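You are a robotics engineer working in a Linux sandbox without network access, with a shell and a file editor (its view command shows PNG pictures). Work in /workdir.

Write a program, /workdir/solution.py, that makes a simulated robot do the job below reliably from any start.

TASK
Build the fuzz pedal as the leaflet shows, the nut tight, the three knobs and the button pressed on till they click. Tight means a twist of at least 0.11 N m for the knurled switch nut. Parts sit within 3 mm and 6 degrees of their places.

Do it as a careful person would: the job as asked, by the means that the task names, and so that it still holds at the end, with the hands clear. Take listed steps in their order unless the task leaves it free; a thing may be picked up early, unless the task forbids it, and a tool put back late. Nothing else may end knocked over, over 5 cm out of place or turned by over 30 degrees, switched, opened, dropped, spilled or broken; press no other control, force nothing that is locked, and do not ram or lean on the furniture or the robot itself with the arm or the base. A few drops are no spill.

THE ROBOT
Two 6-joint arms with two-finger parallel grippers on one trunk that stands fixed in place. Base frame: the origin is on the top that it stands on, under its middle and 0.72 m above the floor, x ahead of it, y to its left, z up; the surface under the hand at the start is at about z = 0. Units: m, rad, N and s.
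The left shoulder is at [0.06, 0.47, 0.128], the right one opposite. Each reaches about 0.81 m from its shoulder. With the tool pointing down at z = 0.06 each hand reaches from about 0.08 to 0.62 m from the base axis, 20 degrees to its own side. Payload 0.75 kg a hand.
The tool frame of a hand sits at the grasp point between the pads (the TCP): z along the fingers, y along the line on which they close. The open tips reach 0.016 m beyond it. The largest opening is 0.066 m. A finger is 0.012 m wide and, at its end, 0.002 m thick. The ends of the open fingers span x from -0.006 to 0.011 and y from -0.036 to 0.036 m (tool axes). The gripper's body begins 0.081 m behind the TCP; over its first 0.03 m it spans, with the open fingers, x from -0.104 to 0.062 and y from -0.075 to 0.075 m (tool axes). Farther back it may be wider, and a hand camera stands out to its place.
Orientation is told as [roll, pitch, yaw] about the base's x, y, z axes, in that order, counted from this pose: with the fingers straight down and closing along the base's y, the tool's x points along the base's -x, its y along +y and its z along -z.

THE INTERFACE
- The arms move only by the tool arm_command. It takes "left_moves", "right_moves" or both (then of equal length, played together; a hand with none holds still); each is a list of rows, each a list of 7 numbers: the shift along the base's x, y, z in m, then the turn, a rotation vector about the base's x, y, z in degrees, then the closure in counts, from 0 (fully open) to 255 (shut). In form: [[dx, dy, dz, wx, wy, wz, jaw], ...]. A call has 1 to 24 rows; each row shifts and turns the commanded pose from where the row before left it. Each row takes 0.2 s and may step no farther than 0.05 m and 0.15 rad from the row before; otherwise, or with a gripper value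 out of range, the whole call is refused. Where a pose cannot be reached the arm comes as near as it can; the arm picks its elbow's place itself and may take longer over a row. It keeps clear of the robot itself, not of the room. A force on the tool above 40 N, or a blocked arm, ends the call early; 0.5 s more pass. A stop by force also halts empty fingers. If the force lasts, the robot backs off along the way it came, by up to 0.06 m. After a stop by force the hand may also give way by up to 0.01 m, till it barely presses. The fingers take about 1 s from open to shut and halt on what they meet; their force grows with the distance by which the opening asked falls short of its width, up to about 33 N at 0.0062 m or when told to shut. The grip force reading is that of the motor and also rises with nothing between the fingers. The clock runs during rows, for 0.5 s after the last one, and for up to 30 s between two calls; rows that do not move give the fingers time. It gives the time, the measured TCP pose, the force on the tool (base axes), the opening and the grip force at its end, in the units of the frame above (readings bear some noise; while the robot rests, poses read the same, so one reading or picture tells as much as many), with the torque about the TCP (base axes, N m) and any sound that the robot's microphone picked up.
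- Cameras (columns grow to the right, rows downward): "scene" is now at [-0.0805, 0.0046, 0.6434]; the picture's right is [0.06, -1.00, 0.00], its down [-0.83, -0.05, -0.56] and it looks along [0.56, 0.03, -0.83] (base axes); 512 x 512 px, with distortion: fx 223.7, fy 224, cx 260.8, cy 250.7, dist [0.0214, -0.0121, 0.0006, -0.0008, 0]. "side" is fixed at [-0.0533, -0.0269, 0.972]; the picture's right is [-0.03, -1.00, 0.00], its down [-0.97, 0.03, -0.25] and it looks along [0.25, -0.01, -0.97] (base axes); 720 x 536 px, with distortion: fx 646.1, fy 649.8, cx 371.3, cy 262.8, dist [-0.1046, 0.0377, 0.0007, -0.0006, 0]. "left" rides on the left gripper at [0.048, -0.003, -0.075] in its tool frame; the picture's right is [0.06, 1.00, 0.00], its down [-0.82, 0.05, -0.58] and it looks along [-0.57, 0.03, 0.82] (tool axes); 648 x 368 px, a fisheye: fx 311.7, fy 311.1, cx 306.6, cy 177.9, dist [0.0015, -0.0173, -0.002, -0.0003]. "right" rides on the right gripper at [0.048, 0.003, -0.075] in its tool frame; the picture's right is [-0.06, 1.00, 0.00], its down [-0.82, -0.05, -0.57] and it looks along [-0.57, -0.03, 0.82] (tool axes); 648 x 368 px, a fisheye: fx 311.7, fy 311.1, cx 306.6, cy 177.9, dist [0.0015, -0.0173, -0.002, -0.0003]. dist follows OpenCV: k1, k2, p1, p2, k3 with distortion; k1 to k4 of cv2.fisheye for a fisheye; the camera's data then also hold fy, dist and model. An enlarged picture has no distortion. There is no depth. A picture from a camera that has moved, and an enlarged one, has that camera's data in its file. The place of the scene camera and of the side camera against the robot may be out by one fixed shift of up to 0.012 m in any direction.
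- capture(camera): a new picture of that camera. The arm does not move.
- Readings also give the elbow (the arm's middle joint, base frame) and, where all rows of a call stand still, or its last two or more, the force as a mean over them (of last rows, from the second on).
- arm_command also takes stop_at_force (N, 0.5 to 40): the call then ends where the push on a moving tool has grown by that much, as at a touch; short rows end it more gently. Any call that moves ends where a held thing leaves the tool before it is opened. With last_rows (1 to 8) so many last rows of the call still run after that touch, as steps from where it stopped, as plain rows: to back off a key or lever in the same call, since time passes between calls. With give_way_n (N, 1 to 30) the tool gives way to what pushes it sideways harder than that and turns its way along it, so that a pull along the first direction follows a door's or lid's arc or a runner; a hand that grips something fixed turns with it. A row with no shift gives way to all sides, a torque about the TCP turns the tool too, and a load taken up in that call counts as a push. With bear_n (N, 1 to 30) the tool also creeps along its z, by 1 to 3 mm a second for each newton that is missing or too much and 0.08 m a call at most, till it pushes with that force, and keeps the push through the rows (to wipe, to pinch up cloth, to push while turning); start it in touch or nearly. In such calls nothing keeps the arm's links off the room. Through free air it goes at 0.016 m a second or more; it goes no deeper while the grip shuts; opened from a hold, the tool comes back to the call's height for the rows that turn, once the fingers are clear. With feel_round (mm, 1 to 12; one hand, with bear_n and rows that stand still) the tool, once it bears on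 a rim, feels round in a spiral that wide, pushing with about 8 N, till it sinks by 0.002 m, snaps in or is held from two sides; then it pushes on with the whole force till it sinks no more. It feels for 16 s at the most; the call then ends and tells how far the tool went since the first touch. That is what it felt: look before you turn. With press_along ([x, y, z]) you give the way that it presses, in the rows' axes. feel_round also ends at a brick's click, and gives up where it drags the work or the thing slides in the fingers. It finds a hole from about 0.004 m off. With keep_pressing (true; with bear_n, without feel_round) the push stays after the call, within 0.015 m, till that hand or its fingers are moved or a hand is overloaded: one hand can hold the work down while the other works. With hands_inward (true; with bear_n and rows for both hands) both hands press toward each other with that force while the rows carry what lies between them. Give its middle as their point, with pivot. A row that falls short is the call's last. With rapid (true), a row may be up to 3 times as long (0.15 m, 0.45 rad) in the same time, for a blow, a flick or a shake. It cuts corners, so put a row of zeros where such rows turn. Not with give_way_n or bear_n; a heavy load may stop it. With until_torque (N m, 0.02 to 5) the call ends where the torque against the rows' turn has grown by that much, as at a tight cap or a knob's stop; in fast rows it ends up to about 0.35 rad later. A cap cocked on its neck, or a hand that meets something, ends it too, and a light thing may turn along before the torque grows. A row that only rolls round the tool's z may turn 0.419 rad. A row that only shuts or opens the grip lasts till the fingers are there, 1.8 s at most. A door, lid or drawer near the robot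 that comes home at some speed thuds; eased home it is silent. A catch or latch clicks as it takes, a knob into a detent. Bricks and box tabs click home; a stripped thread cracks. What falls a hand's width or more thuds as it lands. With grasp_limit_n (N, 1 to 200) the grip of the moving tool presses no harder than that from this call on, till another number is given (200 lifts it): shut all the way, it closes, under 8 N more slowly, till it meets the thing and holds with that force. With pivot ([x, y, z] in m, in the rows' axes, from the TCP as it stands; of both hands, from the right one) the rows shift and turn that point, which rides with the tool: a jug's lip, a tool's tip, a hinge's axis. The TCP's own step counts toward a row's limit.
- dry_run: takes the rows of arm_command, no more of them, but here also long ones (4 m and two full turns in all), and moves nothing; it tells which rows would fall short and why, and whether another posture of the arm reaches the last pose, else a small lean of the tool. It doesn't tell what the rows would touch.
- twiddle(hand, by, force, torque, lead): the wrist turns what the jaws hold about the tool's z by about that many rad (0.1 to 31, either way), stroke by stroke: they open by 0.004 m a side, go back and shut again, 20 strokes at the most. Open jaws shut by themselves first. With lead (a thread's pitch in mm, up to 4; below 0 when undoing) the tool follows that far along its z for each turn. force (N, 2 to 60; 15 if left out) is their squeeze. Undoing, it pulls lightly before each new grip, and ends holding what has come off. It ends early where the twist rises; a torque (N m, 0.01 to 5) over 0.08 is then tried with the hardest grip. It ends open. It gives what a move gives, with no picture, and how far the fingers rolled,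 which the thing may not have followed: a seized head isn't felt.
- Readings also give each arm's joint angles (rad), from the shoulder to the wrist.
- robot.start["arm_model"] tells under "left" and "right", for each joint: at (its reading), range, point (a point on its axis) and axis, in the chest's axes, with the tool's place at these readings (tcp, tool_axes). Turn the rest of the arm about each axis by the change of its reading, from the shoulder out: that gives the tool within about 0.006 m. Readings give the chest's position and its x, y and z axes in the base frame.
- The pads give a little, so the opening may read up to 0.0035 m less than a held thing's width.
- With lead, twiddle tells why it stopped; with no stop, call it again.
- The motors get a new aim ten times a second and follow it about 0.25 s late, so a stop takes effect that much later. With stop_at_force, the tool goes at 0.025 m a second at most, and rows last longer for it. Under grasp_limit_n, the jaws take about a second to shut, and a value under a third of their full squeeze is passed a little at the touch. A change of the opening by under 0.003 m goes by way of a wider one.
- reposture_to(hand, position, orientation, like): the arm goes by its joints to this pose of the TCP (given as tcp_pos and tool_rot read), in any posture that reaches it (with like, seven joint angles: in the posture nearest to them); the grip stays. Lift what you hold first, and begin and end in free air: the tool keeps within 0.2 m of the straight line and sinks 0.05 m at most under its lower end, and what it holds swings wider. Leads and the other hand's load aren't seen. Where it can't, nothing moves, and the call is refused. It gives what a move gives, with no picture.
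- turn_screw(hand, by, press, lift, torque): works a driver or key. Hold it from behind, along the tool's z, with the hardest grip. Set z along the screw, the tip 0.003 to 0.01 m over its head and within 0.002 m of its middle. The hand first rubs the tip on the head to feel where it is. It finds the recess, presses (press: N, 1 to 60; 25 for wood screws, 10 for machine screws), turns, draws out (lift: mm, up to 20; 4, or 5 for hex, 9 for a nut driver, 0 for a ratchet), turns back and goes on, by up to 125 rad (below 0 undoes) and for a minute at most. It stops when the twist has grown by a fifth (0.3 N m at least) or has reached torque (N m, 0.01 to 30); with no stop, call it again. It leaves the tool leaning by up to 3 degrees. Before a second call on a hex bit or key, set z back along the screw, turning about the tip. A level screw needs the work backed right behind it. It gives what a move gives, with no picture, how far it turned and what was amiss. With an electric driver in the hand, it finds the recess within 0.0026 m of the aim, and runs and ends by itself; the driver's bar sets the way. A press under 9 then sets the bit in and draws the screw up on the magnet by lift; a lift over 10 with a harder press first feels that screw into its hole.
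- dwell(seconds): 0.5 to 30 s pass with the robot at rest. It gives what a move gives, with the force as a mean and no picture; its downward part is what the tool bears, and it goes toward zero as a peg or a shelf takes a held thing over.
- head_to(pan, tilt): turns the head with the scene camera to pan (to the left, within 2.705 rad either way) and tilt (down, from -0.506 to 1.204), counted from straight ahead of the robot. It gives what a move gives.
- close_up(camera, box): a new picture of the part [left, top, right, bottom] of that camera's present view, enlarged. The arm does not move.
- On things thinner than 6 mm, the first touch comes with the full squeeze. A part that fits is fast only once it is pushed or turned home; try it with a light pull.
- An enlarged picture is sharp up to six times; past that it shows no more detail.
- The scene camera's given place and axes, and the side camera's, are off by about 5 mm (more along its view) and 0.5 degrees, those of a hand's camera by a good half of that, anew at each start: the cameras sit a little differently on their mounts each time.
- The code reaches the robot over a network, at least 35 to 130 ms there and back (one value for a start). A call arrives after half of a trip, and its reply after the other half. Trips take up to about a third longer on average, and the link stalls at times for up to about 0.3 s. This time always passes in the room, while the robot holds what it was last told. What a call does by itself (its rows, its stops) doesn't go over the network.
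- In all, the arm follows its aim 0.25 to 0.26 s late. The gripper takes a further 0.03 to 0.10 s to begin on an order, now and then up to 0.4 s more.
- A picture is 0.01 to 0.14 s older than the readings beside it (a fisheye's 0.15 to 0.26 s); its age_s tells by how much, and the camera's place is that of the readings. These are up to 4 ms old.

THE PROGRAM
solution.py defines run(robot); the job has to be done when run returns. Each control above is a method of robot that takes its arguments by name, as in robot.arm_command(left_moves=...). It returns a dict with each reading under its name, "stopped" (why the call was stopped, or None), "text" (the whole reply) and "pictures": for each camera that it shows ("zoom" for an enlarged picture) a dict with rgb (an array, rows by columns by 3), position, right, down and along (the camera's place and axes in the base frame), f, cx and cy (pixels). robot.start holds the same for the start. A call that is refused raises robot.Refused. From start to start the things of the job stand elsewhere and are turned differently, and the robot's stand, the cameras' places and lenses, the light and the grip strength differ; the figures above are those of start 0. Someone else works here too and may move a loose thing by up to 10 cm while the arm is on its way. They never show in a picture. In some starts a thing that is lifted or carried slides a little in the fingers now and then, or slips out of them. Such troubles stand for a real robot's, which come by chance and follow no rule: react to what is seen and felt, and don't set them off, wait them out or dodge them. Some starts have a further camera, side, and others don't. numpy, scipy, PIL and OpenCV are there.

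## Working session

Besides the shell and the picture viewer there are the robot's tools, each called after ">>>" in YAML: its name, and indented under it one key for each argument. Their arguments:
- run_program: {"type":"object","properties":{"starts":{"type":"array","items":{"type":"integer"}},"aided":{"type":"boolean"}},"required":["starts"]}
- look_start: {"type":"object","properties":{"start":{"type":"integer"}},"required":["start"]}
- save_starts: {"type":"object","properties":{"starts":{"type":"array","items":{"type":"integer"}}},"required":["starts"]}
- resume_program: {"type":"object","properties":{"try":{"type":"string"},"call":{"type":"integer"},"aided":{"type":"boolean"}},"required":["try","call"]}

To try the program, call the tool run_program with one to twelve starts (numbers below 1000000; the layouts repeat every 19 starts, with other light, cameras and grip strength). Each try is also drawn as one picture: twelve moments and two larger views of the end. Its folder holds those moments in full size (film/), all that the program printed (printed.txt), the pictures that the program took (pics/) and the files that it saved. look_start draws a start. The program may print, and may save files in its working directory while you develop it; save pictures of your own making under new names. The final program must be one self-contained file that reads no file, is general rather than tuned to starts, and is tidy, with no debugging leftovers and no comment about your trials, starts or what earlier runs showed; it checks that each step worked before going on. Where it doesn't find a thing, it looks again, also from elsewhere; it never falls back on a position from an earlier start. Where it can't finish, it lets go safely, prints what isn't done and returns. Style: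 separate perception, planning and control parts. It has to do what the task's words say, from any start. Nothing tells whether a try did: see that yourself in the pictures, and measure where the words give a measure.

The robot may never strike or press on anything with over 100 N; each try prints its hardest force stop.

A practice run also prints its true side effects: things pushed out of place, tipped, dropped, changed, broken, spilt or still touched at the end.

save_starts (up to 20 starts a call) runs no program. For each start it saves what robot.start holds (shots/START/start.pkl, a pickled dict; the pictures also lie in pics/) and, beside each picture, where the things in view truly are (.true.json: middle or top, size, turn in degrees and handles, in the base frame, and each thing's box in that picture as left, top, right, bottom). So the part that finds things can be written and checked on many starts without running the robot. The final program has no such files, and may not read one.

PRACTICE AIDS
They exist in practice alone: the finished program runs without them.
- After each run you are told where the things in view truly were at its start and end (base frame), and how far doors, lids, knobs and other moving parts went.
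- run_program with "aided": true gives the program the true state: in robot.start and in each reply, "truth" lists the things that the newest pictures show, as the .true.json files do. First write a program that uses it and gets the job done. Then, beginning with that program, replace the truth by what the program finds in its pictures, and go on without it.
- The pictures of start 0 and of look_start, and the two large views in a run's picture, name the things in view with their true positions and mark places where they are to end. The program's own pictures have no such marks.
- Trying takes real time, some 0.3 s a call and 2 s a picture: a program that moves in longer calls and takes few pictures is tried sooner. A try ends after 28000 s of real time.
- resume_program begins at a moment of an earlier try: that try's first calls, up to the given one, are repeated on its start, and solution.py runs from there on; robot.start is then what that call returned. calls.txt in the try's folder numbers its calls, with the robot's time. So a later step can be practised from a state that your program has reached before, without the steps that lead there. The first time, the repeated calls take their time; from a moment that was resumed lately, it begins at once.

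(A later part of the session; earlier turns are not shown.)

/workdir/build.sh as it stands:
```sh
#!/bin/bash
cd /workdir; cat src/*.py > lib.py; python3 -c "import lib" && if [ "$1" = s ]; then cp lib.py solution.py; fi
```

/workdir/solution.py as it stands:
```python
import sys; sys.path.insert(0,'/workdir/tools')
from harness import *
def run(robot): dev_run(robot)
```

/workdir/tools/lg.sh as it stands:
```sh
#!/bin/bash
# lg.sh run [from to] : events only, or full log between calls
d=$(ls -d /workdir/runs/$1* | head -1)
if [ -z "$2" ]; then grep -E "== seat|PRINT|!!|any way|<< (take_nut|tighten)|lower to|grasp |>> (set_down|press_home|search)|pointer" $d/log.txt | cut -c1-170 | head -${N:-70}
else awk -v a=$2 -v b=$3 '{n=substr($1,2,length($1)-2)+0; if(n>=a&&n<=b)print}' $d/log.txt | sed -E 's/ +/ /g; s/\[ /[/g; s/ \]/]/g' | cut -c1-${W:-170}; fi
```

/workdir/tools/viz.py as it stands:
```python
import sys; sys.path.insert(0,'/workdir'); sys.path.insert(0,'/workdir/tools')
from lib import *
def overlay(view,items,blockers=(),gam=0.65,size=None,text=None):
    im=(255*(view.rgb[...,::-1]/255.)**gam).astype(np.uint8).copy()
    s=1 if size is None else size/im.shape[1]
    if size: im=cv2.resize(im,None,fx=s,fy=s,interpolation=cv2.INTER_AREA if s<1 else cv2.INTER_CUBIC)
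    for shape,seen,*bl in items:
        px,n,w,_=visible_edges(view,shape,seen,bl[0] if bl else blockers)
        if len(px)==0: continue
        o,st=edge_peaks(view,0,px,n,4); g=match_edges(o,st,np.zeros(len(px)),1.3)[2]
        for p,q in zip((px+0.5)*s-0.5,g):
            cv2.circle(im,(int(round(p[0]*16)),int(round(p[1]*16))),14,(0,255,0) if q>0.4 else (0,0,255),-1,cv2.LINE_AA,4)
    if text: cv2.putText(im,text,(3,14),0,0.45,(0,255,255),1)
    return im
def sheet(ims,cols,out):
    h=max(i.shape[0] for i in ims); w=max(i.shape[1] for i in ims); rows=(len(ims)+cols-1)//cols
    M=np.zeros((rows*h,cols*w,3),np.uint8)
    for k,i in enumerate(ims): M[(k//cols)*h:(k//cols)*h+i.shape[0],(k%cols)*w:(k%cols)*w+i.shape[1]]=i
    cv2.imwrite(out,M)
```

```bash
cd /workdir && sed -n 331,700p src/80_steps.py; cat tools/harness.py tools/off.py; cat /tmp/g.py
```

```text
        """Remember a grasp as one to avoid if trouble comes of it."""
        try:
            yield
        except Trouble:
            self.failed_grasps[name] += [grasp] if grasp else []
            raise

    def take(self, name, grasp):
        arm, belief = self.use(grasp.hand), self.belief
        planned = belief.pose(name) @ grasp.tool

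        def tool(back):
            change = offset(planned, belief.pose(name) @ grasp.tool)
            if np.linalg.norm(change[:3]) > 0.025 or np.linalg.norm(change[3:]) > 25 * DEG:
                raise Trouble(f"the {PARTS[name].label} does not lie as it seemed to")
            return backed(belief.pose(name) @ grasp.tool, back)

        arm.opening = grasp.opening
        clear = 0.024 - apply(inverse(grasp.tool), belief.shapes[name].corners())[:, 2].min()
        arm.travel(tool(clear + 0.01))
        self.inspect(name)
        arm.settle(tool(clear), 1.2 * MM, 4 * MM, 1.5 * DEG)
        arm.glide(tool(0.002))
        self.watch(name)
        arm.settle(tool(0), 1.0 * MM, 1.3 * MM, 1.2 * DEG, tries=5)
        arm.set_jaws(0)
        if abs(arm.width - grasp.width + 1) > 3.5:
            arm.opening = grasp.opening
            raise self.forget(name, "is not well between the fingers")
        arm.held_width, arm.has_clicked = arm.width, False
        belief.attach(name, arm.hand)
        belief.loosen(name, spread(1.0 * MM, 3 * DEG))
        arm.withdraw(0.04 * EZ)

    def deliver(self, name):
        """Take the carried part to its seat or, where this grip does not allow that, to a free place."""
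        arm, belief = self.arm, self.belief
        goals = self.goals(name) if self.watch(name) else []
        goal = choose_goal(Room(belief), belief.true_chain(arm.hand), belief.pose(arm.hand, name), round(arm.width), goals, {})[1]
        if goal is None:
            self.set_down(name, self.as_it_hangs(name))
        elif goal.is_seat:
            self.insert(name, yaw_of(inverse(self.seat(name)) @ goal.frame))
        else:
            self.set_down(name, goal.frame)

    def as_it_hangs(self, name):
        """The pose in which the carried part, or a fingertip, meets the mat at a free place under an upright hand."""
        tool = pose(free_places(self.belief, name, 1)[0].frame[:3, 3], ready_pose(self.arm.hand)[:3, :3])
        lowest = apply(tool, self.arm.balls()[:, :3])[:, 2].min()
        return shifted(tool, -lowest * EZ) @ self.belief.pose(name, self.arm.hand)

    def holding_at(self, frame, height):
        """The tool pose that holds the carried part this high over a pose."""
        return shifted(frame, height * EZ) @ inverse(self.belief.pose(self.arm.load, self.arm.hand))

    def height_over(self, frame):
        return self.belief.pose(self.arm.load)[2, 3] - frame[2, 3]

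    def lower(self, frame, lowest):
        """Bring the carried part down in short steps, to this height or a click; returns False if it is held up."""
        arm, stalls = self.arm, 0
        for _ in range(16):
            height = self.height_over(frame)
            if height < lowest + 1 * MM or arm.has_clicked:
                return True
            if stalls > 1:
                break
            arm.glide(self.holding_at(frame, max(height - 3.5 * MM, lowest - 0.5 * MM)))
            stalls += (height - self.height_over(frame) < 2 * MM) * int(max(arm.push, 0) / arm.TOUCH)
        return False

    def release(self, name, parent):
        arm = self.arm
        arm.ease()
        arm.set_jaws(min(arm.width + 7, FULL_OPENING))
        self.belief.attach(name, parent)
        arm.withdraw(-0.045 * arm.tool[:3, 2])

    def set_down(self, name, frame, anyhow=False):
        self.arm.travel(self.holding_at(frame, 0.035))
        self.watch(name)
        self.arm.glide(self.holding_at(frame, 0.01))
        self.lower(frame, -0.015)
        if self.height_over(frame) > 8 * MM and not anyhow:
            self.survey_due = True
            raise Trouble(f"something lies where the {PARTS[name].label} was to go")
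        self.release(name, None)
        self.belief.loosen(name, spread(2 * MM, 5 * DEG))
        self.belief.shapes[name] = plain_shape(name)
        self.survey.rough.add(name)
        self.inspect(name)

    # ---- fitting

    def insert(self, name, turn):
        """Line the carried part up over its seat, turned so about its axis, and lower it home."""
        arm, part = self.arm, PARTS[name]

        def seat():
            return self.seat(name) @ pose(rotation=rot(turn * EZ))

        first = part.stops[0][0] * MM
        hover = self.holding_at(seat(), max(first + 0.016, 0.07 - part.seat[2] * MM))
        if name == "shell":     # from straight above it would hide the pedal from the camera
            aside = 0.075 * hover[:3, 1] * np.sign(hover[:2, 1] @ (arm.chain.points[0] - hover[:3, 3])[:2])
            arm.travel(*(shifted(hover, side * aside + rise * EZ) for rise in (0, 0.025) for side in (1, -1)))
        else:
            arm.travel(hover)
        self.find_pedal(name)
        self.watch(name)
        if name == "shell":
            arm.travel(self.holding_at(seat(), 0.066))
        self.nut_ways, arm.has_clicked = [], False
        for _ in range(4):
            arm.glide(self.holding_at(seat(), first + 0.002))
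            if all(self.line_up(name, seat, *stop) for stop in np.array(part.stops) * MM) and self.bring_home(name, seat):
                self.release(name, "base")
                self.check_seat(name)
                return
            arm.withdraw((first + 0.014 - self.height_over(seat())) * EZ)
            self.check_hold(name, seat)
        raise Trouble(f"the {part.label} does not go on")

    def check_hold(self, name, seat):
        self.watch_pedal(name)
        if not self.watch(name) or lean_cost(self.holding_at(seat(), 0)) > 4:
            raise Trouble(f"the {PARTS[name].label} has shifted in the fingers")

    def line_up(self, name, seat, height, tolerance):
        """Hold the carried part this high over its seat, as both are seen from there; returns False if it is held up."""
        if not self.lower(seat(), height + 1 * MM):
            return False
        for _ in range(1 if tolerance > 0.5 * MM else 4):
            self.check_hold(name, seat)
            if self.arm.settle(self.holding_at(seat(), height), tolerance, 2 * MM, 1.2 * DEG, tries=6):
                break
        return True

    def bring_home(self, name, seat):
        """Lower the lined-up part, feeling round where it is held up; returns whether it may be let go."""
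        arm = self.arm
        if name in RINGS:
            return True
        if not self.lower(seat(), 4 * MM) and name in ("shell", *CLICKING):
            arm.bear(8, feel_round=3)
        if not arm.has_clicked:
            if not self.watch(name) or tilt_of(self.belief.pose(name, "base")) > 5 * DEG:
                return False        # it has caught on something and tips in the fingers
            self.lower(seat(), -8 * MM)
        if name == "battery":
            return self.slide_into_bay(seat)
        if name == "shell" and self.watch(name) and self.height_over(seat()) > 2 * MM:
            arm.bear(8, feel_round=2)       # it stands on one of the base's ribs
        if name in CLICKING and not arm.has_clicked and self.height_over(seat()) < 5 * MM:
            arm.bear(12)
        return (name in CLICKING and arm.has_clicked) or (self.watch(name) and self.height_over(seat()) < 2.5 * MM)

    def slide_into_bay(self, seat):
        """Push the battery toward the middle of its bay till it is off the ribs and well centred; returns whether it is."""
        for _ in range(4):
            self.arm.ease()
            self.check_hold("battery", seat)
            aside, above, _ = self.misfit("battery")
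            if aside < 1.6 * MM and above < 1.5 * MM:
                return True
            self.arm.settle(self.holding_at(seat(), above), 0.4 * MM, 2 * MM, 1.2 * DEG, tries=4)
            self.lower(seat(), 0.0)
        return False

    def misfit(self, name):
        """How far a part is beside its seat, above it, and turned from it."""
        between = inverse(self.seat(name)) @ self.belief.pose(name)
        angle = tilt_of(between) if PARTS[name].round else np.linalg.norm(rotvec(between[:3, :3]))
        return np.hypot(*between[:2, 3]), between[2, 3], angle

    def take_as_placed(self, name):
        """Count a part to the pedal if it sits as it should, short of screwing or pressing it home."""
        aside, above, angle = self.misfit(name)
        allowed = {"nut": 7.5, **dict.fromkeys(CLICKING, 5)}.get(name, 1.8) * MM
        sits = aside < (2.0 if name == "battery" else 2.6) * MM and -3 * MM < above < allowed and angle < (8 if PARTS[name].round else 4) * DEG
        self.belief.attach(name, "base" if sits else None)
        if sits and name not in ("nut", *CLICKING):
            self.lies_flat(name, "base", PARTS[name].seat[2] * MM)
            self.done.add(name)
        if "shell" in self.done:
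            self.belief.shapes["board"] = BARE_SHAFTS       # no more of it shows
        return sits

    def check_seat(self, name):
        """See whether a part that was let go sits as it should; if not, it counts as loose again."""
        belief = self.belief
        self.watch_pedal(name)
        if name in RINGS:
            sink = belief.pose(name)[2, 3] - self.seat(name)[2, 3] - (0.0055 if name == "nut" else 0)
            belief.restate(name, inverse(belief.pose(name)) @ shifted(belief.pose(name), -sink * EZ))
            belief.loosen(name, spread(np.array([1, 1, 4]) * MM, 4 * DEG))
        seen = self.watch(name) or (name in RINGS and self.arm.camera.find_among(name, cocked(belief.pose("base"))))
        if name in CLICKING and self.arm.has_clicked:
            self.done.add(name)
        elif not seen:
            raise self.forget(name, "is not to be seen on the pedal")
        elif not self.take_as_placed(name):
            print(f"the {PARTS[name].label} does not sit right; taking it up again")

    def upright_tool(self, name, height):
        """The hand that best stands upright on a part's axis with its pads at this height over the seat, and its pose."""
        tools = spun(shifted(self.seat(name), height * EZ) @ pose(rotation=DOWN), range(0, 360, 30))
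        return choose_stance(self.belief, [tool @ pose(-PADS) for tool in tools], self.ROUND_NUT * (name == "nut"),
                             self.handicaps(0.5), [name, "base", "switch"])[1:]

    def press_home(self, name):
        """Press on a knob or the button with the shut fingertips till it clicks."""
        hand, tool = self.upright_tool(name, PARTS[name].shape.bounds()[1][2] + 0.005)
        arm = self.use(hand)
        arm.opening = 2
        arm.travel(backed(tool, 0.025))
        self.find_pedal(name)
        hand, tool = self.upright_tool(name, PARTS[name].shape.bounds()[1][2] + 0.005)
        arm.settle(backed(tool, 0.005))
        arm.has_clicked = False
        for force in (8, 15, 25):
            arm.send([], still=12, bear_n=force)
            if arm.has_clicked:
                self.done.add(name)
                break
        arm.opening = 40
        arm.withdraw(0.035 * EZ)
        self.find_pedal(name)
        if arm.has_clicked or (self.watch(name) and self.misfit(name)[1] < 1.2 * MM):
            self.done.add(name)
        else:
            self.belief.attach(name, None)
            print(f"the {PARTS[name].label} does not click; taking it up again")

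    # ---- the nut

    def nut_stance(self, height):
        """The tool pose, at the present turn of the hand, this far over a grip on the nut."""
        place = np.r_[self.seat("nut")[:2, 3], self.belief.pose("nut")[2, 3] + 0.018 + height]
        return pose(place, rot(yaw_of(self.arm.tool @ pose(rotation=DOWN)) * EZ) @ DOWN)

    def take_nut(self):
        """From above the nut, wind the wrist back and grip it; returns how high it stands over its seat."""
        arm, belief = self.arm, self.belief
        arm.wind_back()
        self.find_pedal("nut")
        belief.loosen("nut", spread(np.array([0, 0, 1]) * MM, 0))
        if not self.watch("nut"):
            raise Trouble("the nut is not to be seen")
        if self.misfit("nut")[1] < 6.5 * MM:    # it is round the bush
            centred = seat_of("nut") @ pose(rotation=rot(yaw_of(belief.local["nut"]) * EZ))
            belief.observe("nut", "base", centred, np.diag(np.array([1, 1, 0, 0, 0, 0]) / (0.2 * MM) ** 2))
        arm.settle(self.nut_stance(0.01), 2 * MM, 8 * MM, 2 * DEG)
        arm.glide(self.nut_stance(0.001))
        self.watch("nut")
        arm.settle(self.nut_stance(0), 0.8 * MM, 1.0 * MM, 1.0 * DEG, tries=6)
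        arm.set_jaws(0)
        if not self.grips_nut():
            raise Trouble("the nut is not well between the fingers")
        return self.misfit("nut")[1]

    def grips_nut(self):
        return abs(self.arm.width - PARTS["nut"].grips[0].width + 1.5) < 2.5

    def leave_nut(self):
        """Open the fingers and lift them over the nut."""
        arm = self.arm
        arm.ease()
        arm.set_jaws(self.ROUND_NUT)
        arm.glide(shifted(arm.tool, 0.014 * EZ))

    def screw_nut(self):
        """Run the nut down its thread and tighten it.

        Rubbing can pass for the twist of a tight nut, and the gap under it is too fine to go by
        alone. So it counts as tight only when it has been given more turns than the gap had room
        for and has then held fast in three strokes running, or has been given far more.
        """
        hand, tool = self.upright_tool("nut", 0.016)
        arm = self.use(hand)
        arm.opening = self.ROUND_NUT
        arm.travel(backed(tool, 0.025))
        for _ in range(20):
            gap = self.take_nut()
            if gap > 1.5 * MM or not self.nut_ways:
                self.nut_ways = [*self.nut_ways[-2:], gap]
            way = np.median(self.nut_ways)
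            if way > 1.0 * MM:
                angle = min(5.4, 2 * np.pi * (way - 0.3 * MM) / self.PITCH)
                arm.roll(angle, bear_n=3)
            else:
                angle = self.tighten()
            self.nut_ways = [way - self.PITCH * angle / (2 * np.pi) for way in self.nut_ways]
            self.short_strokes = self.short_strokes + 1 if angle < 1.6 else 0
            self.leave_nut()
            if np.median(self.nut_ways) < (-0.6 if self.short_strokes >= 3 else -1.6) * MM:
                self.done.add("nut")
                arm.withdraw(0.03 * EZ)
                self.find_pedal("nut")
                return
        raise Trouble("the nut does not run down")

    def tighten(self):
        """One stroke in short steps, bearing down so that the pedal stays put; returns its angle.

        It ends early where the twist stays high, the pads roll off the nut or the pedal turns along.
        """
        arm, step = self.arm, 0.3
        bearing = {"bear_n": self.bearing, "keep_pressing": True, "press_along": arm.square_push().tolist()}
< truncated lines 311-318 >
            if stopped or walked or not self.grips_nut() or lasting > 0.34:
                break
            if lasting > 0.15 and arm.camera.turn_of("shell") > 8 * DEG:
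                self.bearing = min(self.bearing + 4, 28)
                break
        if self.grips_nut():
            arm.send([], still=3, bear_n=2, press_along=bearing["press_along"])
        return step * (len(twists) - 1)


def run(robot):
    job = Job(robot)
    try:
        job.build()
    except (Trouble, robot.Refused) as trouble:
        print(trouble)
    finally:
        job.let_go()
    left_over = [PARTS[name].label for name in job.remaining()]
    print("not done: " + ", ".join(left_over) if left_over else "the pedal is built")
"""Dev-only: logging, overlays, checkpoints."""
import sys, os, pickle, time, traceback; sys.path.insert(0,'/workdir'); sys.path.insert(0,'/workdir/tools')
import lib
from lib import *
from viz import overlay
np.set_printoptions(linewidth=200,suppress=True,precision=2)
TRUE={'base':'pedal base','battery':'block battery','board':'circuit board','shell':'pedal shell','washer':'nylon washer','nut':'knurled switch nut','button':'footswitch button','red':'red pedal knob','cream':'cream pedal knob','blue':'blue pedal knob'}
LOG=open('log.txt','w'); os.makedirs('ov',exist_ok=True)
def log(*a): print(f'[{P.n}]',*a,file=LOG,flush=True)
class Proxy:
    n=0; truth={}; t=0
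    def bind(s,robot): s.r=robot; s.start=robot.start; s.Refused=robot.Refused; s.note(robot.start); return s
    def note(s,r):
        s.t=r.get('t',s.t)
        for t in r.get('truth') or []:
            if isinstance(t,dict):
                o=s.truth.get(t['name']); s.truth[t['name']]=t
                if o and t['name'] not in TRUE.values() and (np.abs(np.subtract(o['centre'],t['centre'])).max()>.0015 or abs((o['yaw']-t['yaw']+180)%360-180)>1.5): log('!! moved',t['name'],o['centre'],o['yaw'],'->',t['centre'],t['yaw'])
    def __getattr__(s,k):
        if k.startswith('__') or k in('r','start','Refused'): raise AttributeError(k)
        def call(**kw):
            r=getattr(s.r,k)(**kw); s.n+=1; s.note(r)
            if k not in('close_up','capture'):
                h=kw.get('hand') or ('left' if 'left_moves' in kw else 'right'); rows=kw.get(h+'_moves')
                o={a:b for a,b in kw.items() if not a.endswith('moves')}
                extra=[l for l in r['text'].split('\n') if l.strip() and not l.startswith(('t:','left_','right_','chest','head pan','left joints','right joints'))]
                log(f"t={r['t']:.0f}",k if k!='arm_command' else '',h[0],len(rows or ()),(np.sum(rows,0)[:3]*1000).round(1) if rows else '',o or '','p',(np.array(r[h+'_tcp_pos'])*1000).round(1),'F',r[h+'_force'],'Tz',r[h+'_torque'][2],'w',round(r[h+'_gripper_width']*1000,1),r[h+'_finger_force'],r['stopped'] or '',' | '.join(extra)[:400])
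            return r
        return call
    def __reduce__(s): return (getP,())
P=Proxy()
def getP(): return P
def mmdeg(e): return np.r_[e[:3]/MM,e[3:]/DEG].round(1)
_fit=HandCamera.fit; _look=HandCamera.look; ITEMS=[]
def fit(self,view,name,*a,**k):
    t=time.time(); prior=self.belief.pose(name,self.name); sd=np.sqrt(np.diag(self.belief.doubt(name,self.name))); bl=self.blockers(name); f=_fit(self,view,name,*a,**k)
    log('   fit',name,f'{f.score:.2f} {f.support:.0f} chi {self.surprise(name,f):.0f} f{view.f:.0f}','innov',mmdeg(offset(prior,f.seen)),'sd',mmdeg(sd),f'{time.time()-t:.1f}s')
    if ITEMS and ITEMS[0][0] is not view: ITEMS.clear()
    ITEMS.append((view,self.belief.shapes[name],f.seen,bl,f'{name} {f.score:.2f}'))
    cv2.imwrite(f'ov/{P.n:03d}.jpg',overlay(view,[i[1:4] for i in ITEMS],text=f'{P.n} '+' '.join(i[4] for i in ITEMS)))
    return f
HandCamera.fit=fit
_cg=lib.choose_grasp
def cg(belief,name,*a,**k):
    t=time.time(); g=_cg(belief,name,*a,**k)
    log("   grasp",name,None if g is None else (g.hand,f"cost {g.cost:.1f} open {g.opening:.0f} z in part",g.tool[:3,2].round(2),"cam side",(belief.pose(name)@g.tool)[:2,0].round(1)),f"{time.time()-t:.1f}s"); return g
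lib.choose_grasp=cg
MOVES=[]; _send=Arm.send
def send(self,aims,still=0,sense=np.zeros(6),**o):
    rec=dict(h=self.hand,q0=self.angles.copy(),a0=self.aim.copy(),aims=np.array(aims),still=still,o=o,load=self.load,sag=self.friction.sag.copy(),drag=self.friction.drag.copy(),n=P.n)
    try:
        n=self.load
        if n in DROP and len(aims)>3 and not o and self.opening==0:
            DROP[n]-=1
            if DROP[n]<0: del DROP[n]; return drop(self,aims)
        return _send(self,aims,still,sense,**o)
    finally:
        rec.update(q1=self.angles.copy(),F=self.force,T=self.torque,push=self.push,stop=self.reply['stopped']); pickle.dump(rec,MOVEF); MOVEF.flush()
        if self.push>2: log(f'   push {self.push:.1f}')
DROP={}; RNG=np.random.default_rng()
def drop(arm,aims):
    k=int(RNG.integers(len(aims)//2,len(aims))); n=arm.load; fr=[arm.chain.forward(a) for a in (arm.aim,*aims)]
    op=255*(1-min(arm.width+6,66)/66)
    rows=[[*(b[:3,3]-a[:3,3]).tolist(),*(rotvec(b[:3,:3]@a[:3,:3].T)/DEG).tolist(),255.0 if i<k-2 else float(op)] for i,(a,b) in enumerate(zip(fr,fr[1:]))]+[[0.0]*6+[float(op)]]*3+[[0.0]*6+[255.0]]
    arm.note(P.arm_command(**{arm.hand+'_moves':rows})); arm.aim=aims[-1]
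    P.capture(camera='scene'); t=P.truth[TRUE[n]]; log('!! DROP',n,'from z',round(fr[k][2,3]*1000),t['centre'],'tilt',t['tilt']); _print(f'[{P.n}] DROP',n,t['centre'],t['tilt'])
    return 'dropped'
MOVEF=open('moves.pkl','wb'); Arm.send=send
def checkpoint(job,tag,extra=None):
    st=P.start; P.start=None
    pickle.dump((job,extra,P.n),open(f'cp_{tag}.pkl','wb')); P.start=st; log('== checkpoint',tag); print('cp',tag,P.n)
def restore(run,tag):
    job,extra,P.n=pickle.load(open(f'/workdir/runs/{run}/cp_{tag}.pkl','rb')); return job,extra
def true_pose(name):
    t=P.truth[TRUE[name]]; T=pose(t['centre'],rot(EZ*t['yaw']*DEG)); return T@pose([-.001*(name=='battery'),0,-t['size'][2]/2]),t['tilt']
def fake_survey(job,names=None):
    P.head_to(pan=0.0,tilt=1.1); P.capture(camera='scene'); B=job.belief; rng=np.random.default_rng(0)
    for n in names or PARTS:
        if TRUE[n] not in P.truth: print('no truth',n); continue
        T,tilt=true_pose(n); B.shapes[n]=PARTS[n].shape; B.place(n,None,T,spread(3*MM,np.array([1+tilt,1+tilt,3])*DEG))
    if names: return
    ex=spread(.1*MM,.01*DEG)
    for n,k,sh in(('knob tray','knob board',tray_shape(170,130)),('case tray','case board',tray_shape(200,180))):
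        t=P.truth[k]; B.shapes[n]=sh; B.place(n,None,pose([*t['centre'][:2],0],rot(EZ*t['yaw']*DEG)),ex)
    B.shapes['mic']=pillar((33,215,350),(28,350,470)); B.place('mic',None,pose([*P.truth['boom microphone']['centre'][:2],0]),ex)
    B.shapes['leaflets']=leaflet_shape(); B.place('leaflets',None,pose([P.truth['pedal leaflet']['centre'][0]-.1,0,0]),ex)
def rel(job,n):
    B=job.belief; return mmdeg(offset(B.pose('base')@seat_of(n),B.pose(n)))
def true_rel(n):
    return mmdeg(offset(true_pose('base')[0]@seat_of(n),true_pose(n)[0])),true_pose(n)[1],P.truth[TRUE[n]]['foot_top_z']
def calib(job):
    B=job.belief
    for h in HANDS: log('   calib',h,'bias',(B.local[h+' bias']*1000).round(),'flange',mmdeg(offset(pose(),B.local[h])),'sd',mmdeg(np.sqrt(np.diag(B.covariance[B.block[h],B.block[h]]))),'cam',(B.local[h+' camera'][:3,3]*1000).round(1))
# ---- tracing of the job
def trace(cls,*names):
    for n in names:
        def mk(n,f):
            def g(self,*a,**k):
                log('>>',n,*[x for x in a if isinstance(x,str)]); r=f(self,*a,**k)
                if isinstance(r,(bool,np.bool_,float)): log('<<',n,r if isinstance(r,(bool,np.bool_)) else round(r*1000,2))
                return r
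            return g
        setattr(cls,n,mk(n,getattr(cls,n)))
trace(Job,'pick','deliver','set_down','insert','press_home','screw_nut','take_nut','tighten','recover','search','prepare_base','take_stock','get_bearings','clear_view')
trace(HandCamera,'recognise','find_among')
def wrapm(cls,n):
    def deco(h):
        f=getattr(cls,n); setattr(cls,n,lambda self,*a,**k:h(f,self,*a,**k))
    return deco
def tr(n):
    try: e,t,z=true_rel(n); return f'true {e} tilt {t}'
    except KeyError: return ''
@wrapm(Job,'lower')
def _(f,s,frame,lowest):
    n=s.arm.load; log('   lower from',mmdeg(offset(frame,s.belief.pose(n)))); r=f(s,frame,lowest); log('   lower to' if r else '   lower to HELD',round(lowest*1000,1),mmdeg(offset(frame,s.belief.pose(n)))); return r
@wrapm(Job,'line_up')
def _(f,s,n,seat,h,tol):
    r=f(s,n,seat,h,tol); log('   lined up',n,r,mmdeg(offset(seat(),s.belief.pose(n))),tr(n)); return r
@wrapm(Job,'tighten')
def _(f,s):
    r=f(s); log('== seat fast',r<1.6,round(r,1),'way',round(np.median(s.nut_ways)*1000,2),'bear',s.bearing,tr('nut')); return r
@wrapm(HandCamera,'colour_of')
def _(f,s,v,n,seen):
    r=f(s,v,n,seen); log('   colour',n,r); return r
@wrapm(Arm,'roll')
def _(f,s,*a,**k):
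    r=f(s,*a,**k)
    try: log('   roll',round(a[0],2),'Tz',s.torque[2],'nut',(P.truth[TRUE['nut']]['yaw']-P.truth[TRUE['base']]['yaw'])%360,'base',P.truth[TRUE['base']]['yaw'],P.truth[TRUE['base']]['centre'])
    except KeyError: pass
    return r
@wrapm(HandCamera,'turn_of')
def _(f,s,n):
    r=f(s,n); log('   turn of',n,round(r/DEG,1)); return r
@wrapm(Job,'check_seat')
def _(f,s,n):
    try: f(s,n)
    finally: log('== seat',n,'clicked',s.arm.has_clicked,mmdeg(offset(s.seat(n),s.belief.pose(n))),tr(n),n in s.done)
@wrapm(Job,'advance')
def _(f,s,n):
    if STOP[0] and STOP[0](s,n): raise Abort
    st=P.start; P.start=None; pickle.dump((s,None,P.n),open(f'cp_{P.n}.pkl','wb')); P.start=st; log('== step',n,f't={P.t:.0f}')
    try: f(s,n)
    except Exception as e: log('!! trouble',repr(e)); raise
@wrapm(HandCamera,'any_way_round')
def _(f,s,view,n):
    t=time.time(); r=f(s,view,n); log('   any way',n,f'{r.score:.2f} tilt {tilt_of(s.belief.pose(s.name)@r.seen)/DEG:.0f} {time.time()-t:.1f}s')
    cv2.imwrite(f'ov/{P.n:03d}w.jpg',overlay(view,[(s.belief.shapes[n],r.seen,s.blockers(n))],text=f'{P.n} any {n} {r.score:.2f}')); return r
@wrapm(HandCamera,'shows_bore')
def _(f,s,v):
    r=f(s,v); log('   bore',r); return r
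_pt=lib.pointer_turn
def pt(*a): r=_pt(*a); log('   pointer',np.round(r,2).tolist()); return r
lib.pointer_turn=pt
@wrapm(Survey,'update')
def _(f,s,table,*a):
    pickle.dump(([(v.rgb,v.f,v.centre,v.frame) for v in table.views],table.camera),open(f'map_{P.n}.pkl','wb'))
    t=time.time(); f(s,table,*a); B=s.belief
    im=np.clip(np.exp(table.colour[...,2:]+np.dstack([table.colour[...,1],0*table.colour[...,0],table.colour[...,0]]))*100,0,255).astype(np.uint8)*table.known[...,None]
    im=np.ascontiguousarray(im[::-1,::-1]); out=[]
    for n in PARTS:
        if n in B.shapes:
            m=apply(B.pose(n),B.shapes[n].middle()); c=table.cells(m[None])[0]; cv2.putText(im,n,(int(1039-c[1]),int(639-c[0])),0,.45,(0,255,255),1)
            if TRUE[n] in P.truth: out.append(f"{n} {((m-P.truth[TRUE[n]]['centre'])*1000).round().astype(int)}")
        else: out.append(n+' MISSING')
    cv2.imwrite(f'ov/{P.n:03d}map.jpg',im); log('   survey',*out,f'{time.time()-t:.1f}s')
@wrapm(Survey,'find_microphone')
def _(f,s,d,margin,**k):
    sc=[]; sl=lib.slide
    def slide2(*a): r=sl(*a); sc.append(r[0]); return r
    lib.slide=slide2; t=time.time()
    try: f(s,d,margin,**k)
    finally: lib.slide=sl
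    B=s.belief; log('   mic',f'{max(sc):.2f} median {np.median(sc):.2f}',(B.pose('microphone')[:2,3]*1000).round() if 'microphone' in B.shapes else None,'true',P.truth.get('boom microphone',{}).get('centre'),f'{time.time()-t:.1f}s')
@wrapm(HandCamera,'fit_level')
def _(f,s,view,n):
    r=f(s,view,n); log('   level',n,f'{r.score:.2f} {r.support:.0f} merit {r.merit:.0f} tilt {tilt_of(s.belief.pose(s.name)@r.seen)/DEG:.0f}'); return r
STOP=[None]; LIMIT=[1100]
_print=print
SAID=[]
class Abort(BaseException): pass
def lprint(*a):
    a=[str(x).replace('; the commanded pose is now the measured one','').replace('; trying again','') for x in a]
    log('PRINT',*a)
    if 'was dropped' in a[0] or (LIMIT[0]>1100 and 'has left' in a[0]): return
    _print(f'[{P.n}]',*a); SAID.append(a[0][:40])
    if SAID.count(SAID[-1])>=5 or len(SAID)>20 or P.n>LIMIT[0]: raise Abort
lib.print=lprint
def patch(job):
    job.__dict__.setdefault('has_bearings',True); job.belief.__dict__.setdefault('berth',0)
    for a in job.arms.values(): a.__dict__.setdefault('has_clicked',False); a.__dict__.setdefault('knocks',0)
    if 'shell' in job.done: job.belief.shapes['board']=BARE_SHAFTS
def dev_run(robot,resume=None):
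    P.bind(robot); t=time.time()
    try:
        if resume:
            job,_=restore(*resume); patch(job); job.build(); job.let_go(); print(job.remaining())
        else: lib.run(P)
    except Abort: print('dev abort')
    except Exception: print(traceback.format_exc()[-900:]); log(traceback.format_exc())
    print(f'calls {P.n} t {P.t:.0f} real {time.time()-t:.0f}')
"""Offline access to checkpoints."""
import sys,os,tempfile; sys.path.insert(0,'/workdir/tools'); os.chdir(tempfile.mkdtemp())
from harness import *
import glob
def cp(run,n):
    run=os.path.basename(glob.glob(f'/workdir/runs/{run}*')[0]); return restore(run,n)[0]
import json
def pic(run,n):
    d=glob.glob(f'/workdir/runs/{run}*')[0]
    k=sum('close_up' in l for l in open(d+'/calls.txt').read().split('\n')[:n])
    f=sorted(glob.glob(d+'/pics/*_zoom.json'),key=lambda p:int(os.path.basename(p).split('_')[0]))[k-1]; j=json.load(open(f)); j['rgb']=cv2.imread(f[:-4]+'png')[...,::-1].copy(); return View(j)
def stand(job,view):
    """put the nearer arm where the view was taken"""
    B=job.belief; best=None
    for h,a in job.arms.items():
        T=view.frame@inverse(a.camera.mount); q=a.chain.posture(T)
        if q is None: continue
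        yield h,q
import sys; sys.path.insert(0,'/workdir/tools')
from off import *
job=cp('044_start71',620); B=job.belief; arm=job.arms['right']; cam=arm.camera
v=pic('044_start71',623); q=dict(stand(job,v))['right']; print(q,B.angles['right']); B.arm_moved('right',q)
B.loosen('base',sliding(1))
prior=B.pose('shell',cam.name); bl=cam.blockers('shell'); cov=1.5*B.doubt('shell',cam.name)+spread(.2*MM,.3*DEG)
print('tilt of shell',tilt_of(B.pose('shell'))/DEG, mmdeg(np.sqrt(np.diag(cov))))
sh=B.shapes['shell']; ims=[overlay(v,[(sh,prior,bl)],text='prior')]
for lv in ((2,1,0,0),(1,0,0),(0,0)):
    f=refine(v,sh,prior,prior,cov,bl,lv); print(lv,round(f.score,2),round(f.support),mmdeg(offset(prior,f.seen)),round(cam.surprise('shell',f)))
    ims.append(overlay(v,[(sh,f.seen,bl)],text=str(lv)))
rng=np.random.default_rng(0); R=[]
for k in range(60):
    st=nudged(prior,np.linalg.cholesky(cov)@rng.normal(size=6)); f=refine(v,sh,st,prior,cov,bl,(1,0,0)); R.append((f.score,f))
R.sort(key=lambda e:-e[0])
for s,f in R[:25:2]: print(round(s,2),round(f.support),mmdeg(offset(prior,f.seen)),round(cam.surprise('shell',f)))
cv2.imwrite('/workdir/v/a.jpg',np.vstack([np.hstack([i[130:500,:560] for i in ims[k:k+2]]) for k in (0,2)]))
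```

```bash
cd /workdir && W=190 tools/lg.sh 044_start71 615 660; sed -n 636,650p src/80_steps.py
```

```text
[615] t=887 r 5 [2.4 -1.5 -7.6] p [142.9 -185.3 42.6] F [0.2, 2.1, 6.0] Tz -0.06 w 38.1 0.1 
[616] t=889 r 6 [-1. 0.5 -15.6] p [143.2 -185.2 27.] F [0.7, 2.2, 6.3] Tz -0.07 w 38.1 0.1 
[617] fit button 0.80 100 chi 0 f1497 innov [-0.3 -0.5 0.4 0. -0.1 -0.] sd [0.9 1.5 0.9 1.5 1.5 6.6] 0.2s
[618] t=891 r 3 [-0.2 -0.7 -1.9] p [143. -186. 24.4] F [0.5, 2.1, 6.1] Tz -0.05 w 38.1 0.0 
[619] t=892 r 1 [0. 0. 0.] p [142.4 -185.7 24.1] F [-1.1, -3.8, 2.7] Tz -0.02 w 23.1 33.2 
[620] t=894 r 7 [0.8 4. 49.1] p [142.3 -187.2 64.2] F [-0.2, 0.8, -9.7] Tz 0.04 w 23.1 33.3 
[620] == step button t=894
[620] >> deliver button
[621] fit button 0.65 71 chi 0 f1506 innov [-0.1 0.5 -0.1 -0.2 0.3 0.] sd [1.2 1.3 1.2 3.4 3.4 7.4] 0.3s
[621] >> insert button
[622] t=900 r 19 [88. 203.6 28.8] p [230.5 19.8 95.4] F [-6.4, -19.1, -2.6] Tz -0.05 w 23.1 33.0 
[623] fit shell 0.45 56 chi 31 f557 innov [0.9 0.4 -0.6 1.1 -1.9 -1.3] sd [2. 1.8 1. 0.3 0.3 1.1] 0.3s
[624] fit shell 0.72 90 chi 154 f477 innov [1.4 0.4 2. 0.6 -5.3 0.1] sd [6.2 6.2 1. 0.3 0.3 6.] 0.5s
[625] fit shell 0.77 83 chi 3 f499 innov [2. 0.5 2.4 0.8 -6.9 0.] sd [4.4 4.3 4.1 4. 4. 4.] 0.9s
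[626] fit button 0.70 76 chi 0 f1720 innov [-0. 0. 0. 0.2 0.1 0.] sd [0.5 0.5 0.6 1.5 1.5 7.6] 0.2s
[627] t=904 r 6 [1. -4. -6.4] p [232.2 16.4 77.7] F [6.9, 20.1, -0.3] Tz 0.03 w 23.1 32.7 
[627] lower from [0.7 0.1 8.5 0.6 0.7 0.]
[627] lower to 13.0 [0.7 0.1 8.5 0.6 0.7 0.]
[628] fit shell 0.71 105 chi 43 f507 innov [-0.1 0. 1.2 0.9 -4.6 0.] sd [2.1 2. 1.3 0.4 0.7 1.1] 0.3s
[629] fit shell 0.70 105 chi 35 f467 innov [-0.1 -0. 1.4 0.8 -4.6 0.1] sd [6.3 6.2 1.3 0.4 0.7 6.] 0.5s
[630] fit button 0.68 75 chi 0 f1737 innov [-0. -0. 0.1 -0. 0. -0.] sd [0.5 0.5 0.6 1.5 1.5 7.7] 0.2s
[631] t=908 r 5 [2.4 -5.2 2.7] p [234.5 11.4 80.5] F [7.5, 19.0, -0.7] Tz 0.1 w 23.1 32.6 
[631] lined up button True [2.7 0.2 11.2 -0.1 -0. -0.2] true [-11.8 -1.4 14. 0. 0. 40.] tilt 10
[631] lower from [2.7 0.2 11.2 -0.1 -0. -0.2]
[632] t=909 r 3 [-0.1 -1.1 -15.6] p [234.1 10.7 77.6] F [1.6, 4.6, 5.1] Tz 0.02 w 23.1 33.3 
[633] t=910 r 3 [1. 1.9 -1.1] p [234.2 10.6 76.7] F [-2.6, -3.0, 2.6] Tz 0.09 w 23.1 32.8 
[634] t=911 r 3 [-0.9 1.2 -1.2] p [234.6 11.2 74.9] F [-2.2, -9.7, 1.0] Tz 0.02 w 23.1 33.4 
[635] t=912 r 3 [0.3 -2.2 -3.5] p [235. 11.5 72.9] F [1.8, 5.1, 4.4] Tz 0.03 w 23.1 32.6 
[635] lower to 4.0 [1.4 -0.5 3.8 -0.4 -0.4 -0.1]
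[636] fit button 0.77 85 chi 0 f1737 innov [-0. -0. 0.1 0.1 -0. 0.] sd [0.5 0.5 0.6 1.5 1.5 7.8] 0.3s
[636] lower from [-0.2 -0.7 3.7 -0.3 -0.4 -0.1]
[637] t=914 r 3 [-0.3 3. 0.8] p [235. 11.4 72.4] F [-5.0, -11.5, 1.1] Tz -0.01 w 23.1 33.1 
[638] t=916 r 3 [-0.5 -3.6 -5.6] p [235.1 11.8 72.2] F [-2.7, -6.4, 3.9] Tz -0.06 w 23.1 33.3 
[639] t=917 r 3 [-1.3 -1.1 -2.5] p [235.4 11.7 71.5] F [3.6, 5.3, 10.7] Tz 0.04 w 23.1 33.0 
[639] push 6.2
[639] lower to HELD -8.0 [1.2 -1. 2.5 -0.4 -0.4 -0.]
[640] t=920 r 10 [0. 0. 0.] {'bear_n': 12, 'press_along': [0, 0, -1]} p [238.3 8.7 55.] F [1.7, 1.5, 12.4] Tz 0.01 w 22.9 32.6 
[640] push 7.4
[641] fit button 0.76 62 chi 197 f1752 innov [1.8 0.6 1.7 7.8 -19.3 -0.1] sd [0.5 0.5 0.6 1.5 1.5 8.] 0.2s
[642] fit button 0.82 63 chi 8 f1181 innov [2. 0.4 1.7 6.8 -20.4 -0.1] sd [3. 3. 3. 8. 8. 11.2] 0.7s
[643] t=922 r 2 [6.5 -0.7 16.6] p [238. 7.8 54.8] F [-0.8, -1.7, -4.6] Tz -0.08 w 22.9 33.4 
[644] t=923 r 1 [0. 0. 0.] p [237.9 7.4 55.] F [-1.8, -2.3, -2.8] Tz -0.03 w 29.4 0.0 
[645] t=925 r 7 [3.9 -9.6 57.] p [241.5 -2.2 103.7] F [1.1, 2.7, -7.2] Tz -0.05 w 29.4 0.2 
[646] fit shell 0.52 91 chi 72 f592 innov [-2.9 -0. 8.8 0.4 -0.6 1.7] sd [2.1 2. 1.2 0.3 0.4 1.1] 0.3s
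[647] fit shell 0.74 67 chi 132 f494 innov [8.9 0.4 -12.5 0.9 3. 1.1] sd [6.3 6.2 1.2 0.3 0.4 6.] 0.4s
[648] fit shell 0.82 126 chi 7 f537 innov [2.6 -0.1 -3.2 -1.6 9.8 -0.] sd [4.4 4.4 4.2 4. 4. 4.] 0.4s
[649] fit switch 0.87 15 chi 0 f1739 innov [0.3 0.4 -0.5 0.1 0. 0.1] sd [0.9 0.8 0.6 0.2 0.2 1.] 0.1s
[650] fit button 0.64 78 chi 50 f1679 innov [-11.3 0.2 2.6 -0.2 4. -0.5] sd [1.7 1.5 1.4 1.7 1.7 11.3] 0.2s
[651] fit button 0.84 82 chi 12 f1613 innov [-11. -1.4 1.5 -9.7 2.4 -0.2] sd [3.4 3.3 3.3 8. 8. 13.8] 0.6s
[651] PRINT the button does not sit right; taking it up again
[651] == seat button clicked False [-15.4 -3.2 -13.4 -2.4 -17.8 -2.] true [-17.2 -1.6 -10. 0. 0. 41.] tilt 43 False
[651] == step button t=925
[651] >> pick button
[651] grasp button ('right', 'cost 1.5 open 38 z in part', array([-0.17, 0. , -0.98]), 'cam side', array([-0.3, 1.])) 1.4s
[652] t=934 r 17 [-1.9 -4.9 14.1] p [243. -5.7 120.7] F [6.2, 15.1, -1.4] Tz -0.02 w 37.6 0.1 
[653] t=938 r 19 [-2.5 -4.1 7.6] p [238.4 -10.3 125.7] F [2.7, 7.4, -4.1] Tz 0.0 w 37.6 0.0 
[654] fit button 0.32 32 chi 38 f1546 innov [1.5 1.7 -0. 9.7 -2.7 -0.1] sd [1.7 1.7 1. 1.5 0.7 13.8] 0.1s
[654] >> recognise button
[655] level button 0.34 28 merit -15 tilt 1
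[655] fit button 0.32 33 chi 39 f1543 innov [1.6 1.7 0.2 9.7 -2.7 -0.1] sd [1.7 1.7 1. 1.5 0.7 13.8] 0.1s
[656] any way button 0.45 tilt 64 2.8s
[656] << recognise False
[656] !! trouble Trouble('the button is not where it was seen')
[656] PRINT the button is not where it was seen
[656] >> recover
[657] t=943 r 2 [1.6 -1.2 -7.1] p [238.9 -10.3 127.3] F [0.4, 0.7, -1.5] Tz 0.0 w 37.6 0.0 
[658] t=944 r 1 [0. 0. 0.] p [239.1 -10.4 127.4] F [-0.1, 1.6, -0.7] Tz 0.01 w 45.5 0.0 
[659] t=948 r 17 [30.8 -430.8 72.] p [269.7 -440.7 204.1] F [1.0, 1.2, -7.7] Tz -0.06 w 45.5 0.1 

        It ends early where the twist stays high, the pads roll off the nut or the pedal turns along.
        """
        arm, step = self.arm, 0.3
        bearing = {"bear_n": self.bearing, "keep_pressing": True, "press_along": arm.square_push().tolist()}
        arm.send([], still=8, **bearing)
        twists = [0.0]
        while len(twists) < 15:
            before = arm.tool
            stopped = arm.roll(step, 0.06, **bearing)
            twists.append(arm.torque[2])
            walked = len(twists) > 2 and np.hypot(*(arm.tool - before)[:2, 3]) > 2 * MM
            lasting = np.mean(twists[-2:])
            if stopped or walked or not self.grips_nut() or lasting > 0.34:
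                break
```

```bash
cd /workdir && cat tools/lg.sh tools/sum.sh tools/drop.sh; ls runs | tail -30; for r in 040 041 044; do cat runs/${r}_*/log.txt | grep -E "fit shell" | awk '{print $4}' | sort -n | awk '{a[NR]=$1} END{print NR, a[1], a[int(NR*0.01)+1], a[int(NR*0.05)], a[int(NR*0.1)], a[int(NR*0.5)]}'; done
```

```text
#!/bin/bash
# lg.sh run [from to] : events only, or full log between calls
d=$(ls -d /workdir/runs/$1* | head -1)
if [ -z "$2" ]; then grep -E "== seat|PRINT|!!|any way|<< (take_nut|tighten)|lower to|grasp |>> (set_down|press_home|search)|pointer" $d/log.txt | cut -c1-170 | head -${N:-70}
else awk -v a=$2 -v b=$3 '{n=substr($1,2,length($1)-2)+0; if(n>=a&&n<=b)print}' $d/log.txt | sed -E 's/ +/ /g; s/\[ /[/g; s/ \]/]/g' | cut -c1-${W:-170}; fi
#!/bin/bash
# sum.sh run
for d in /workdir/runs/$1*; do echo "== $(basename $d)"; grep -aE "== seat fast|!! moved" $d/log.txt | sed 's/== seat fast//; s/ true.*\(\[.*\]\) tilt.*/ \1/; s/  */ /g' | cut -c1-130; grep -a "== step" $d/log.txt | awk '{printf "%s%s ", $1,substr($4,1,3)}'; echo; done
#!/bin/bash
cd /workdir; ./build.sh || exit 1
cat > solution.py <<F
import sys; sys.path.insert(0,'/workdir/tools')
from harness import *
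def run(robot):
    LIMIT[0]=1600
    for n in ${1:-PARTS}: DROP[n]=int(RNG.integers(0,3))
    dev_run(robot)
F
039_start14
039_start17
039_start27
039_start31
039_start8
040_start25
040_start31
040_start38
040_start39
040_start40
040_start41
041_start42
041_start43
041_start45
041_start46
041_start47
041_start48
042_start49
042_start51
042_start52
042_start53
042_start54
042_start55
043_start53
044_start51
044_start53
044_start54
044_start56
044_start68
044_start71
377 0.48 0.67 0.74 0.76 0.85
371 0.57 0.66 0.74 0.77 0.85
399 0.42 0.52 0.67 0.74 0.87
```

```bash
cd /workdir && for d in runs/03[6-9]_* runs/04*; do grep -aE "fit (shell|base|board) " $d/log.txt | sed -E 's/ +/ /g; s/\[ /[/g; s/ \]/]/g' | grep -E "sd \[[0-9. ]+ 4\.[0-9]? 4\.[0-9]? 4\.[0-9]?\]" | sed "s|^|$(basename $d) |" ; done | cut -c1-150 | head -50
```

```text
037_start25 [68] fit base 0.36 62 chi 27 f809 innov [31. 1.4 5.7 0. -1.6 3.3] sd [6.3 6.9 4.2 4. 4. 4.5] 0.5s
037_start33 [247] fit shell 0.80 111 chi 1 f449 innov [-0.7 1.3 2. 2. -2.8 1.1] sd [4.2 4.2 4.1 4. 4. 4.] 0.7s
037_start33 [258] fit shell 0.88 89 chi 2 f429 innov [0.5 -1.1 -2.4 -1.7 4. -1.1] sd [4.3 4.3 4.1 4. 4. 4.] 0.4s
037_start33 [264] fit shell 0.80 99 chi 1 f432 innov [-0.9 0.5 1.9 1.6 -3.6 1.2] sd [4.3 4.2 4.1 4. 4. 4.] 0.6s
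037_start33 [289] fit shell 0.78 141 chi 3 f492 innov [1.8 -1.2 -1.9 -1.6 5.7 -2.9] sd [4.3 4.3 4.2 4. 4. 4.] 0.6s
037_start34 [251] fit shell 0.52 88 chi 1 f484 innov [-0.3 0.8 0.5 2. 2.7 1.4] sd [4.2 4.2 4.1 4. 4. 4.] 0.7s
037_start34 [264] fit shell 0.66 78 chi 5 f470 innov [-1.1 0.8 1.5 2.7 8.1 -0.7] sd [4.3 4.3 4.2 4. 4. 4.] 0.5s
037_start34 [277] fit shell 0.51 88 chi 13 f478 innov [2.8 -4. -5.8 1. -12. 2.2] sd [4.2 4.2 4.1 4. 4. 4.] 0.6s
037_start34 [287] fit shell 0.73 112 chi 4 f455 innov [1.1 -1.2 3.9 -5.6 3.3 2.6] sd [4.3 4.4 4.2 4. 4. 4.] 0.3s
040_start38 [594] fit shell 0.56 81 chi 3 f556 innov [1.9 -0.7 3.3 4. 4. -3.2] sd [4.3 4.2 4.1 4. 4. 4.] 1.6s
040_start38 [611] fit shell 0.87 132 chi 3 f492 innov [-0. 0.3 -3.5 -4.7 -4.4 1.9] sd [4.4 4.4 4.3 4. 4. 4.] 0.5s
042_start49 [283] fit board 0.58 9 chi 12 f1517 innov [4.3 7.8 -7.9 3.9 -2.7 -4.1] sd [4.9 4.4 4.7 4. 4. 4.] 0.2s
042_start49 [976] fit shell 0.85 78 chi 3 f577 innov [-5. 3.1 2.1 1. 4.4 -0.5] sd [4.2 4.3 4.1 4. 4. 4.] 0.2s
042_start49 [1024] fit shell 0.75 113 chi 1 f546 innov [-1.2 1.5 0. -1.2 -3.9 0.1] sd [4.4 4.4 4.2 4. 4. 4.] 0.2s
042_start54 [834] fit shell 0.76 65 chi 2 f528 innov [2.1 0.2 -3.2 -3.6 -1.4 -0.5] sd [4.3 4.3 4.2 4. 4. 4.] 0.4s
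042_start54 [900] fit shell 0.55 91 chi 34 f529 innov [-1.8 12.3 3.9 14.9 -13.3 1.3] sd [4.3 4.3 4.2 4. 4. 4.] 0.3s
042_start54 [912] fit shell 0.86 126 chi 23 f486 innov [-3.6 8.7 16.1 2.7 6.1 -4.5] sd [4.4 4.4 4.6 4. 4. 4.] 0.2s
042_start54 [918] fit shell 0.83 135 chi 35 f494 innov [-15.8 4.4 10.1 2. 0.8 -14.2] sd [4.1 4.2 4.1 4. 4. 4.] 0.4s
042_start54 [945] fit shell 0.57 68 chi 68 f614 innov [-10.2 -11.7 -17.3 -22.3 -1.1 -15.4] sd [4.3 4.4 4.4 4. 4. 4.] 0.4s
044_start51 [540] fit shell 0.67 110 chi 2 f464 innov [-2.8 0.2 1.2 -0.1 4.9 -0.] sd [4.4 4.4 4.2 4. 4. 4.] 0.7s
044_start51 [566] fit shell 0.81 172 chi 3 f457 innov [-2.3 1. -0.9 0. -6.7 1.2] sd [4.4 4.3 4.2 4. 4. 4.] 1.0s
044_start54 [699] fit shell 0.42 58 chi 2 f490 innov [-3.9 -1. 1.3 -0.8 2.5 0.8] sd [4.2 4.2 4.1 4. 4. 4.] 0.8s
044_start68 [338] fit shell 0.74 95 chi 1 f595 innov [-0.5 0.5 0.7 3.6 0.4 -0.2] sd [4.2 4.2 4.1 4. 4. 4.] 0.8s
044_start71 [625] fit shell 0.77 83 chi 3 f499 innov [2. 0.5 2.4 0.8 -6.9 0.] sd [4.4 4.3 4.1 4. 4. 4.] 0.9s
044_start71 [648] fit shell 0.82 126 chi 7 f537 innov [2.6 -0.1 -3.2 -1.6 9.8 -0.] sd [4.4 4.4 4.2 4. 4. 4.] 0.4sgrep: runs/038_start31/log.txt: No such file or directory
```

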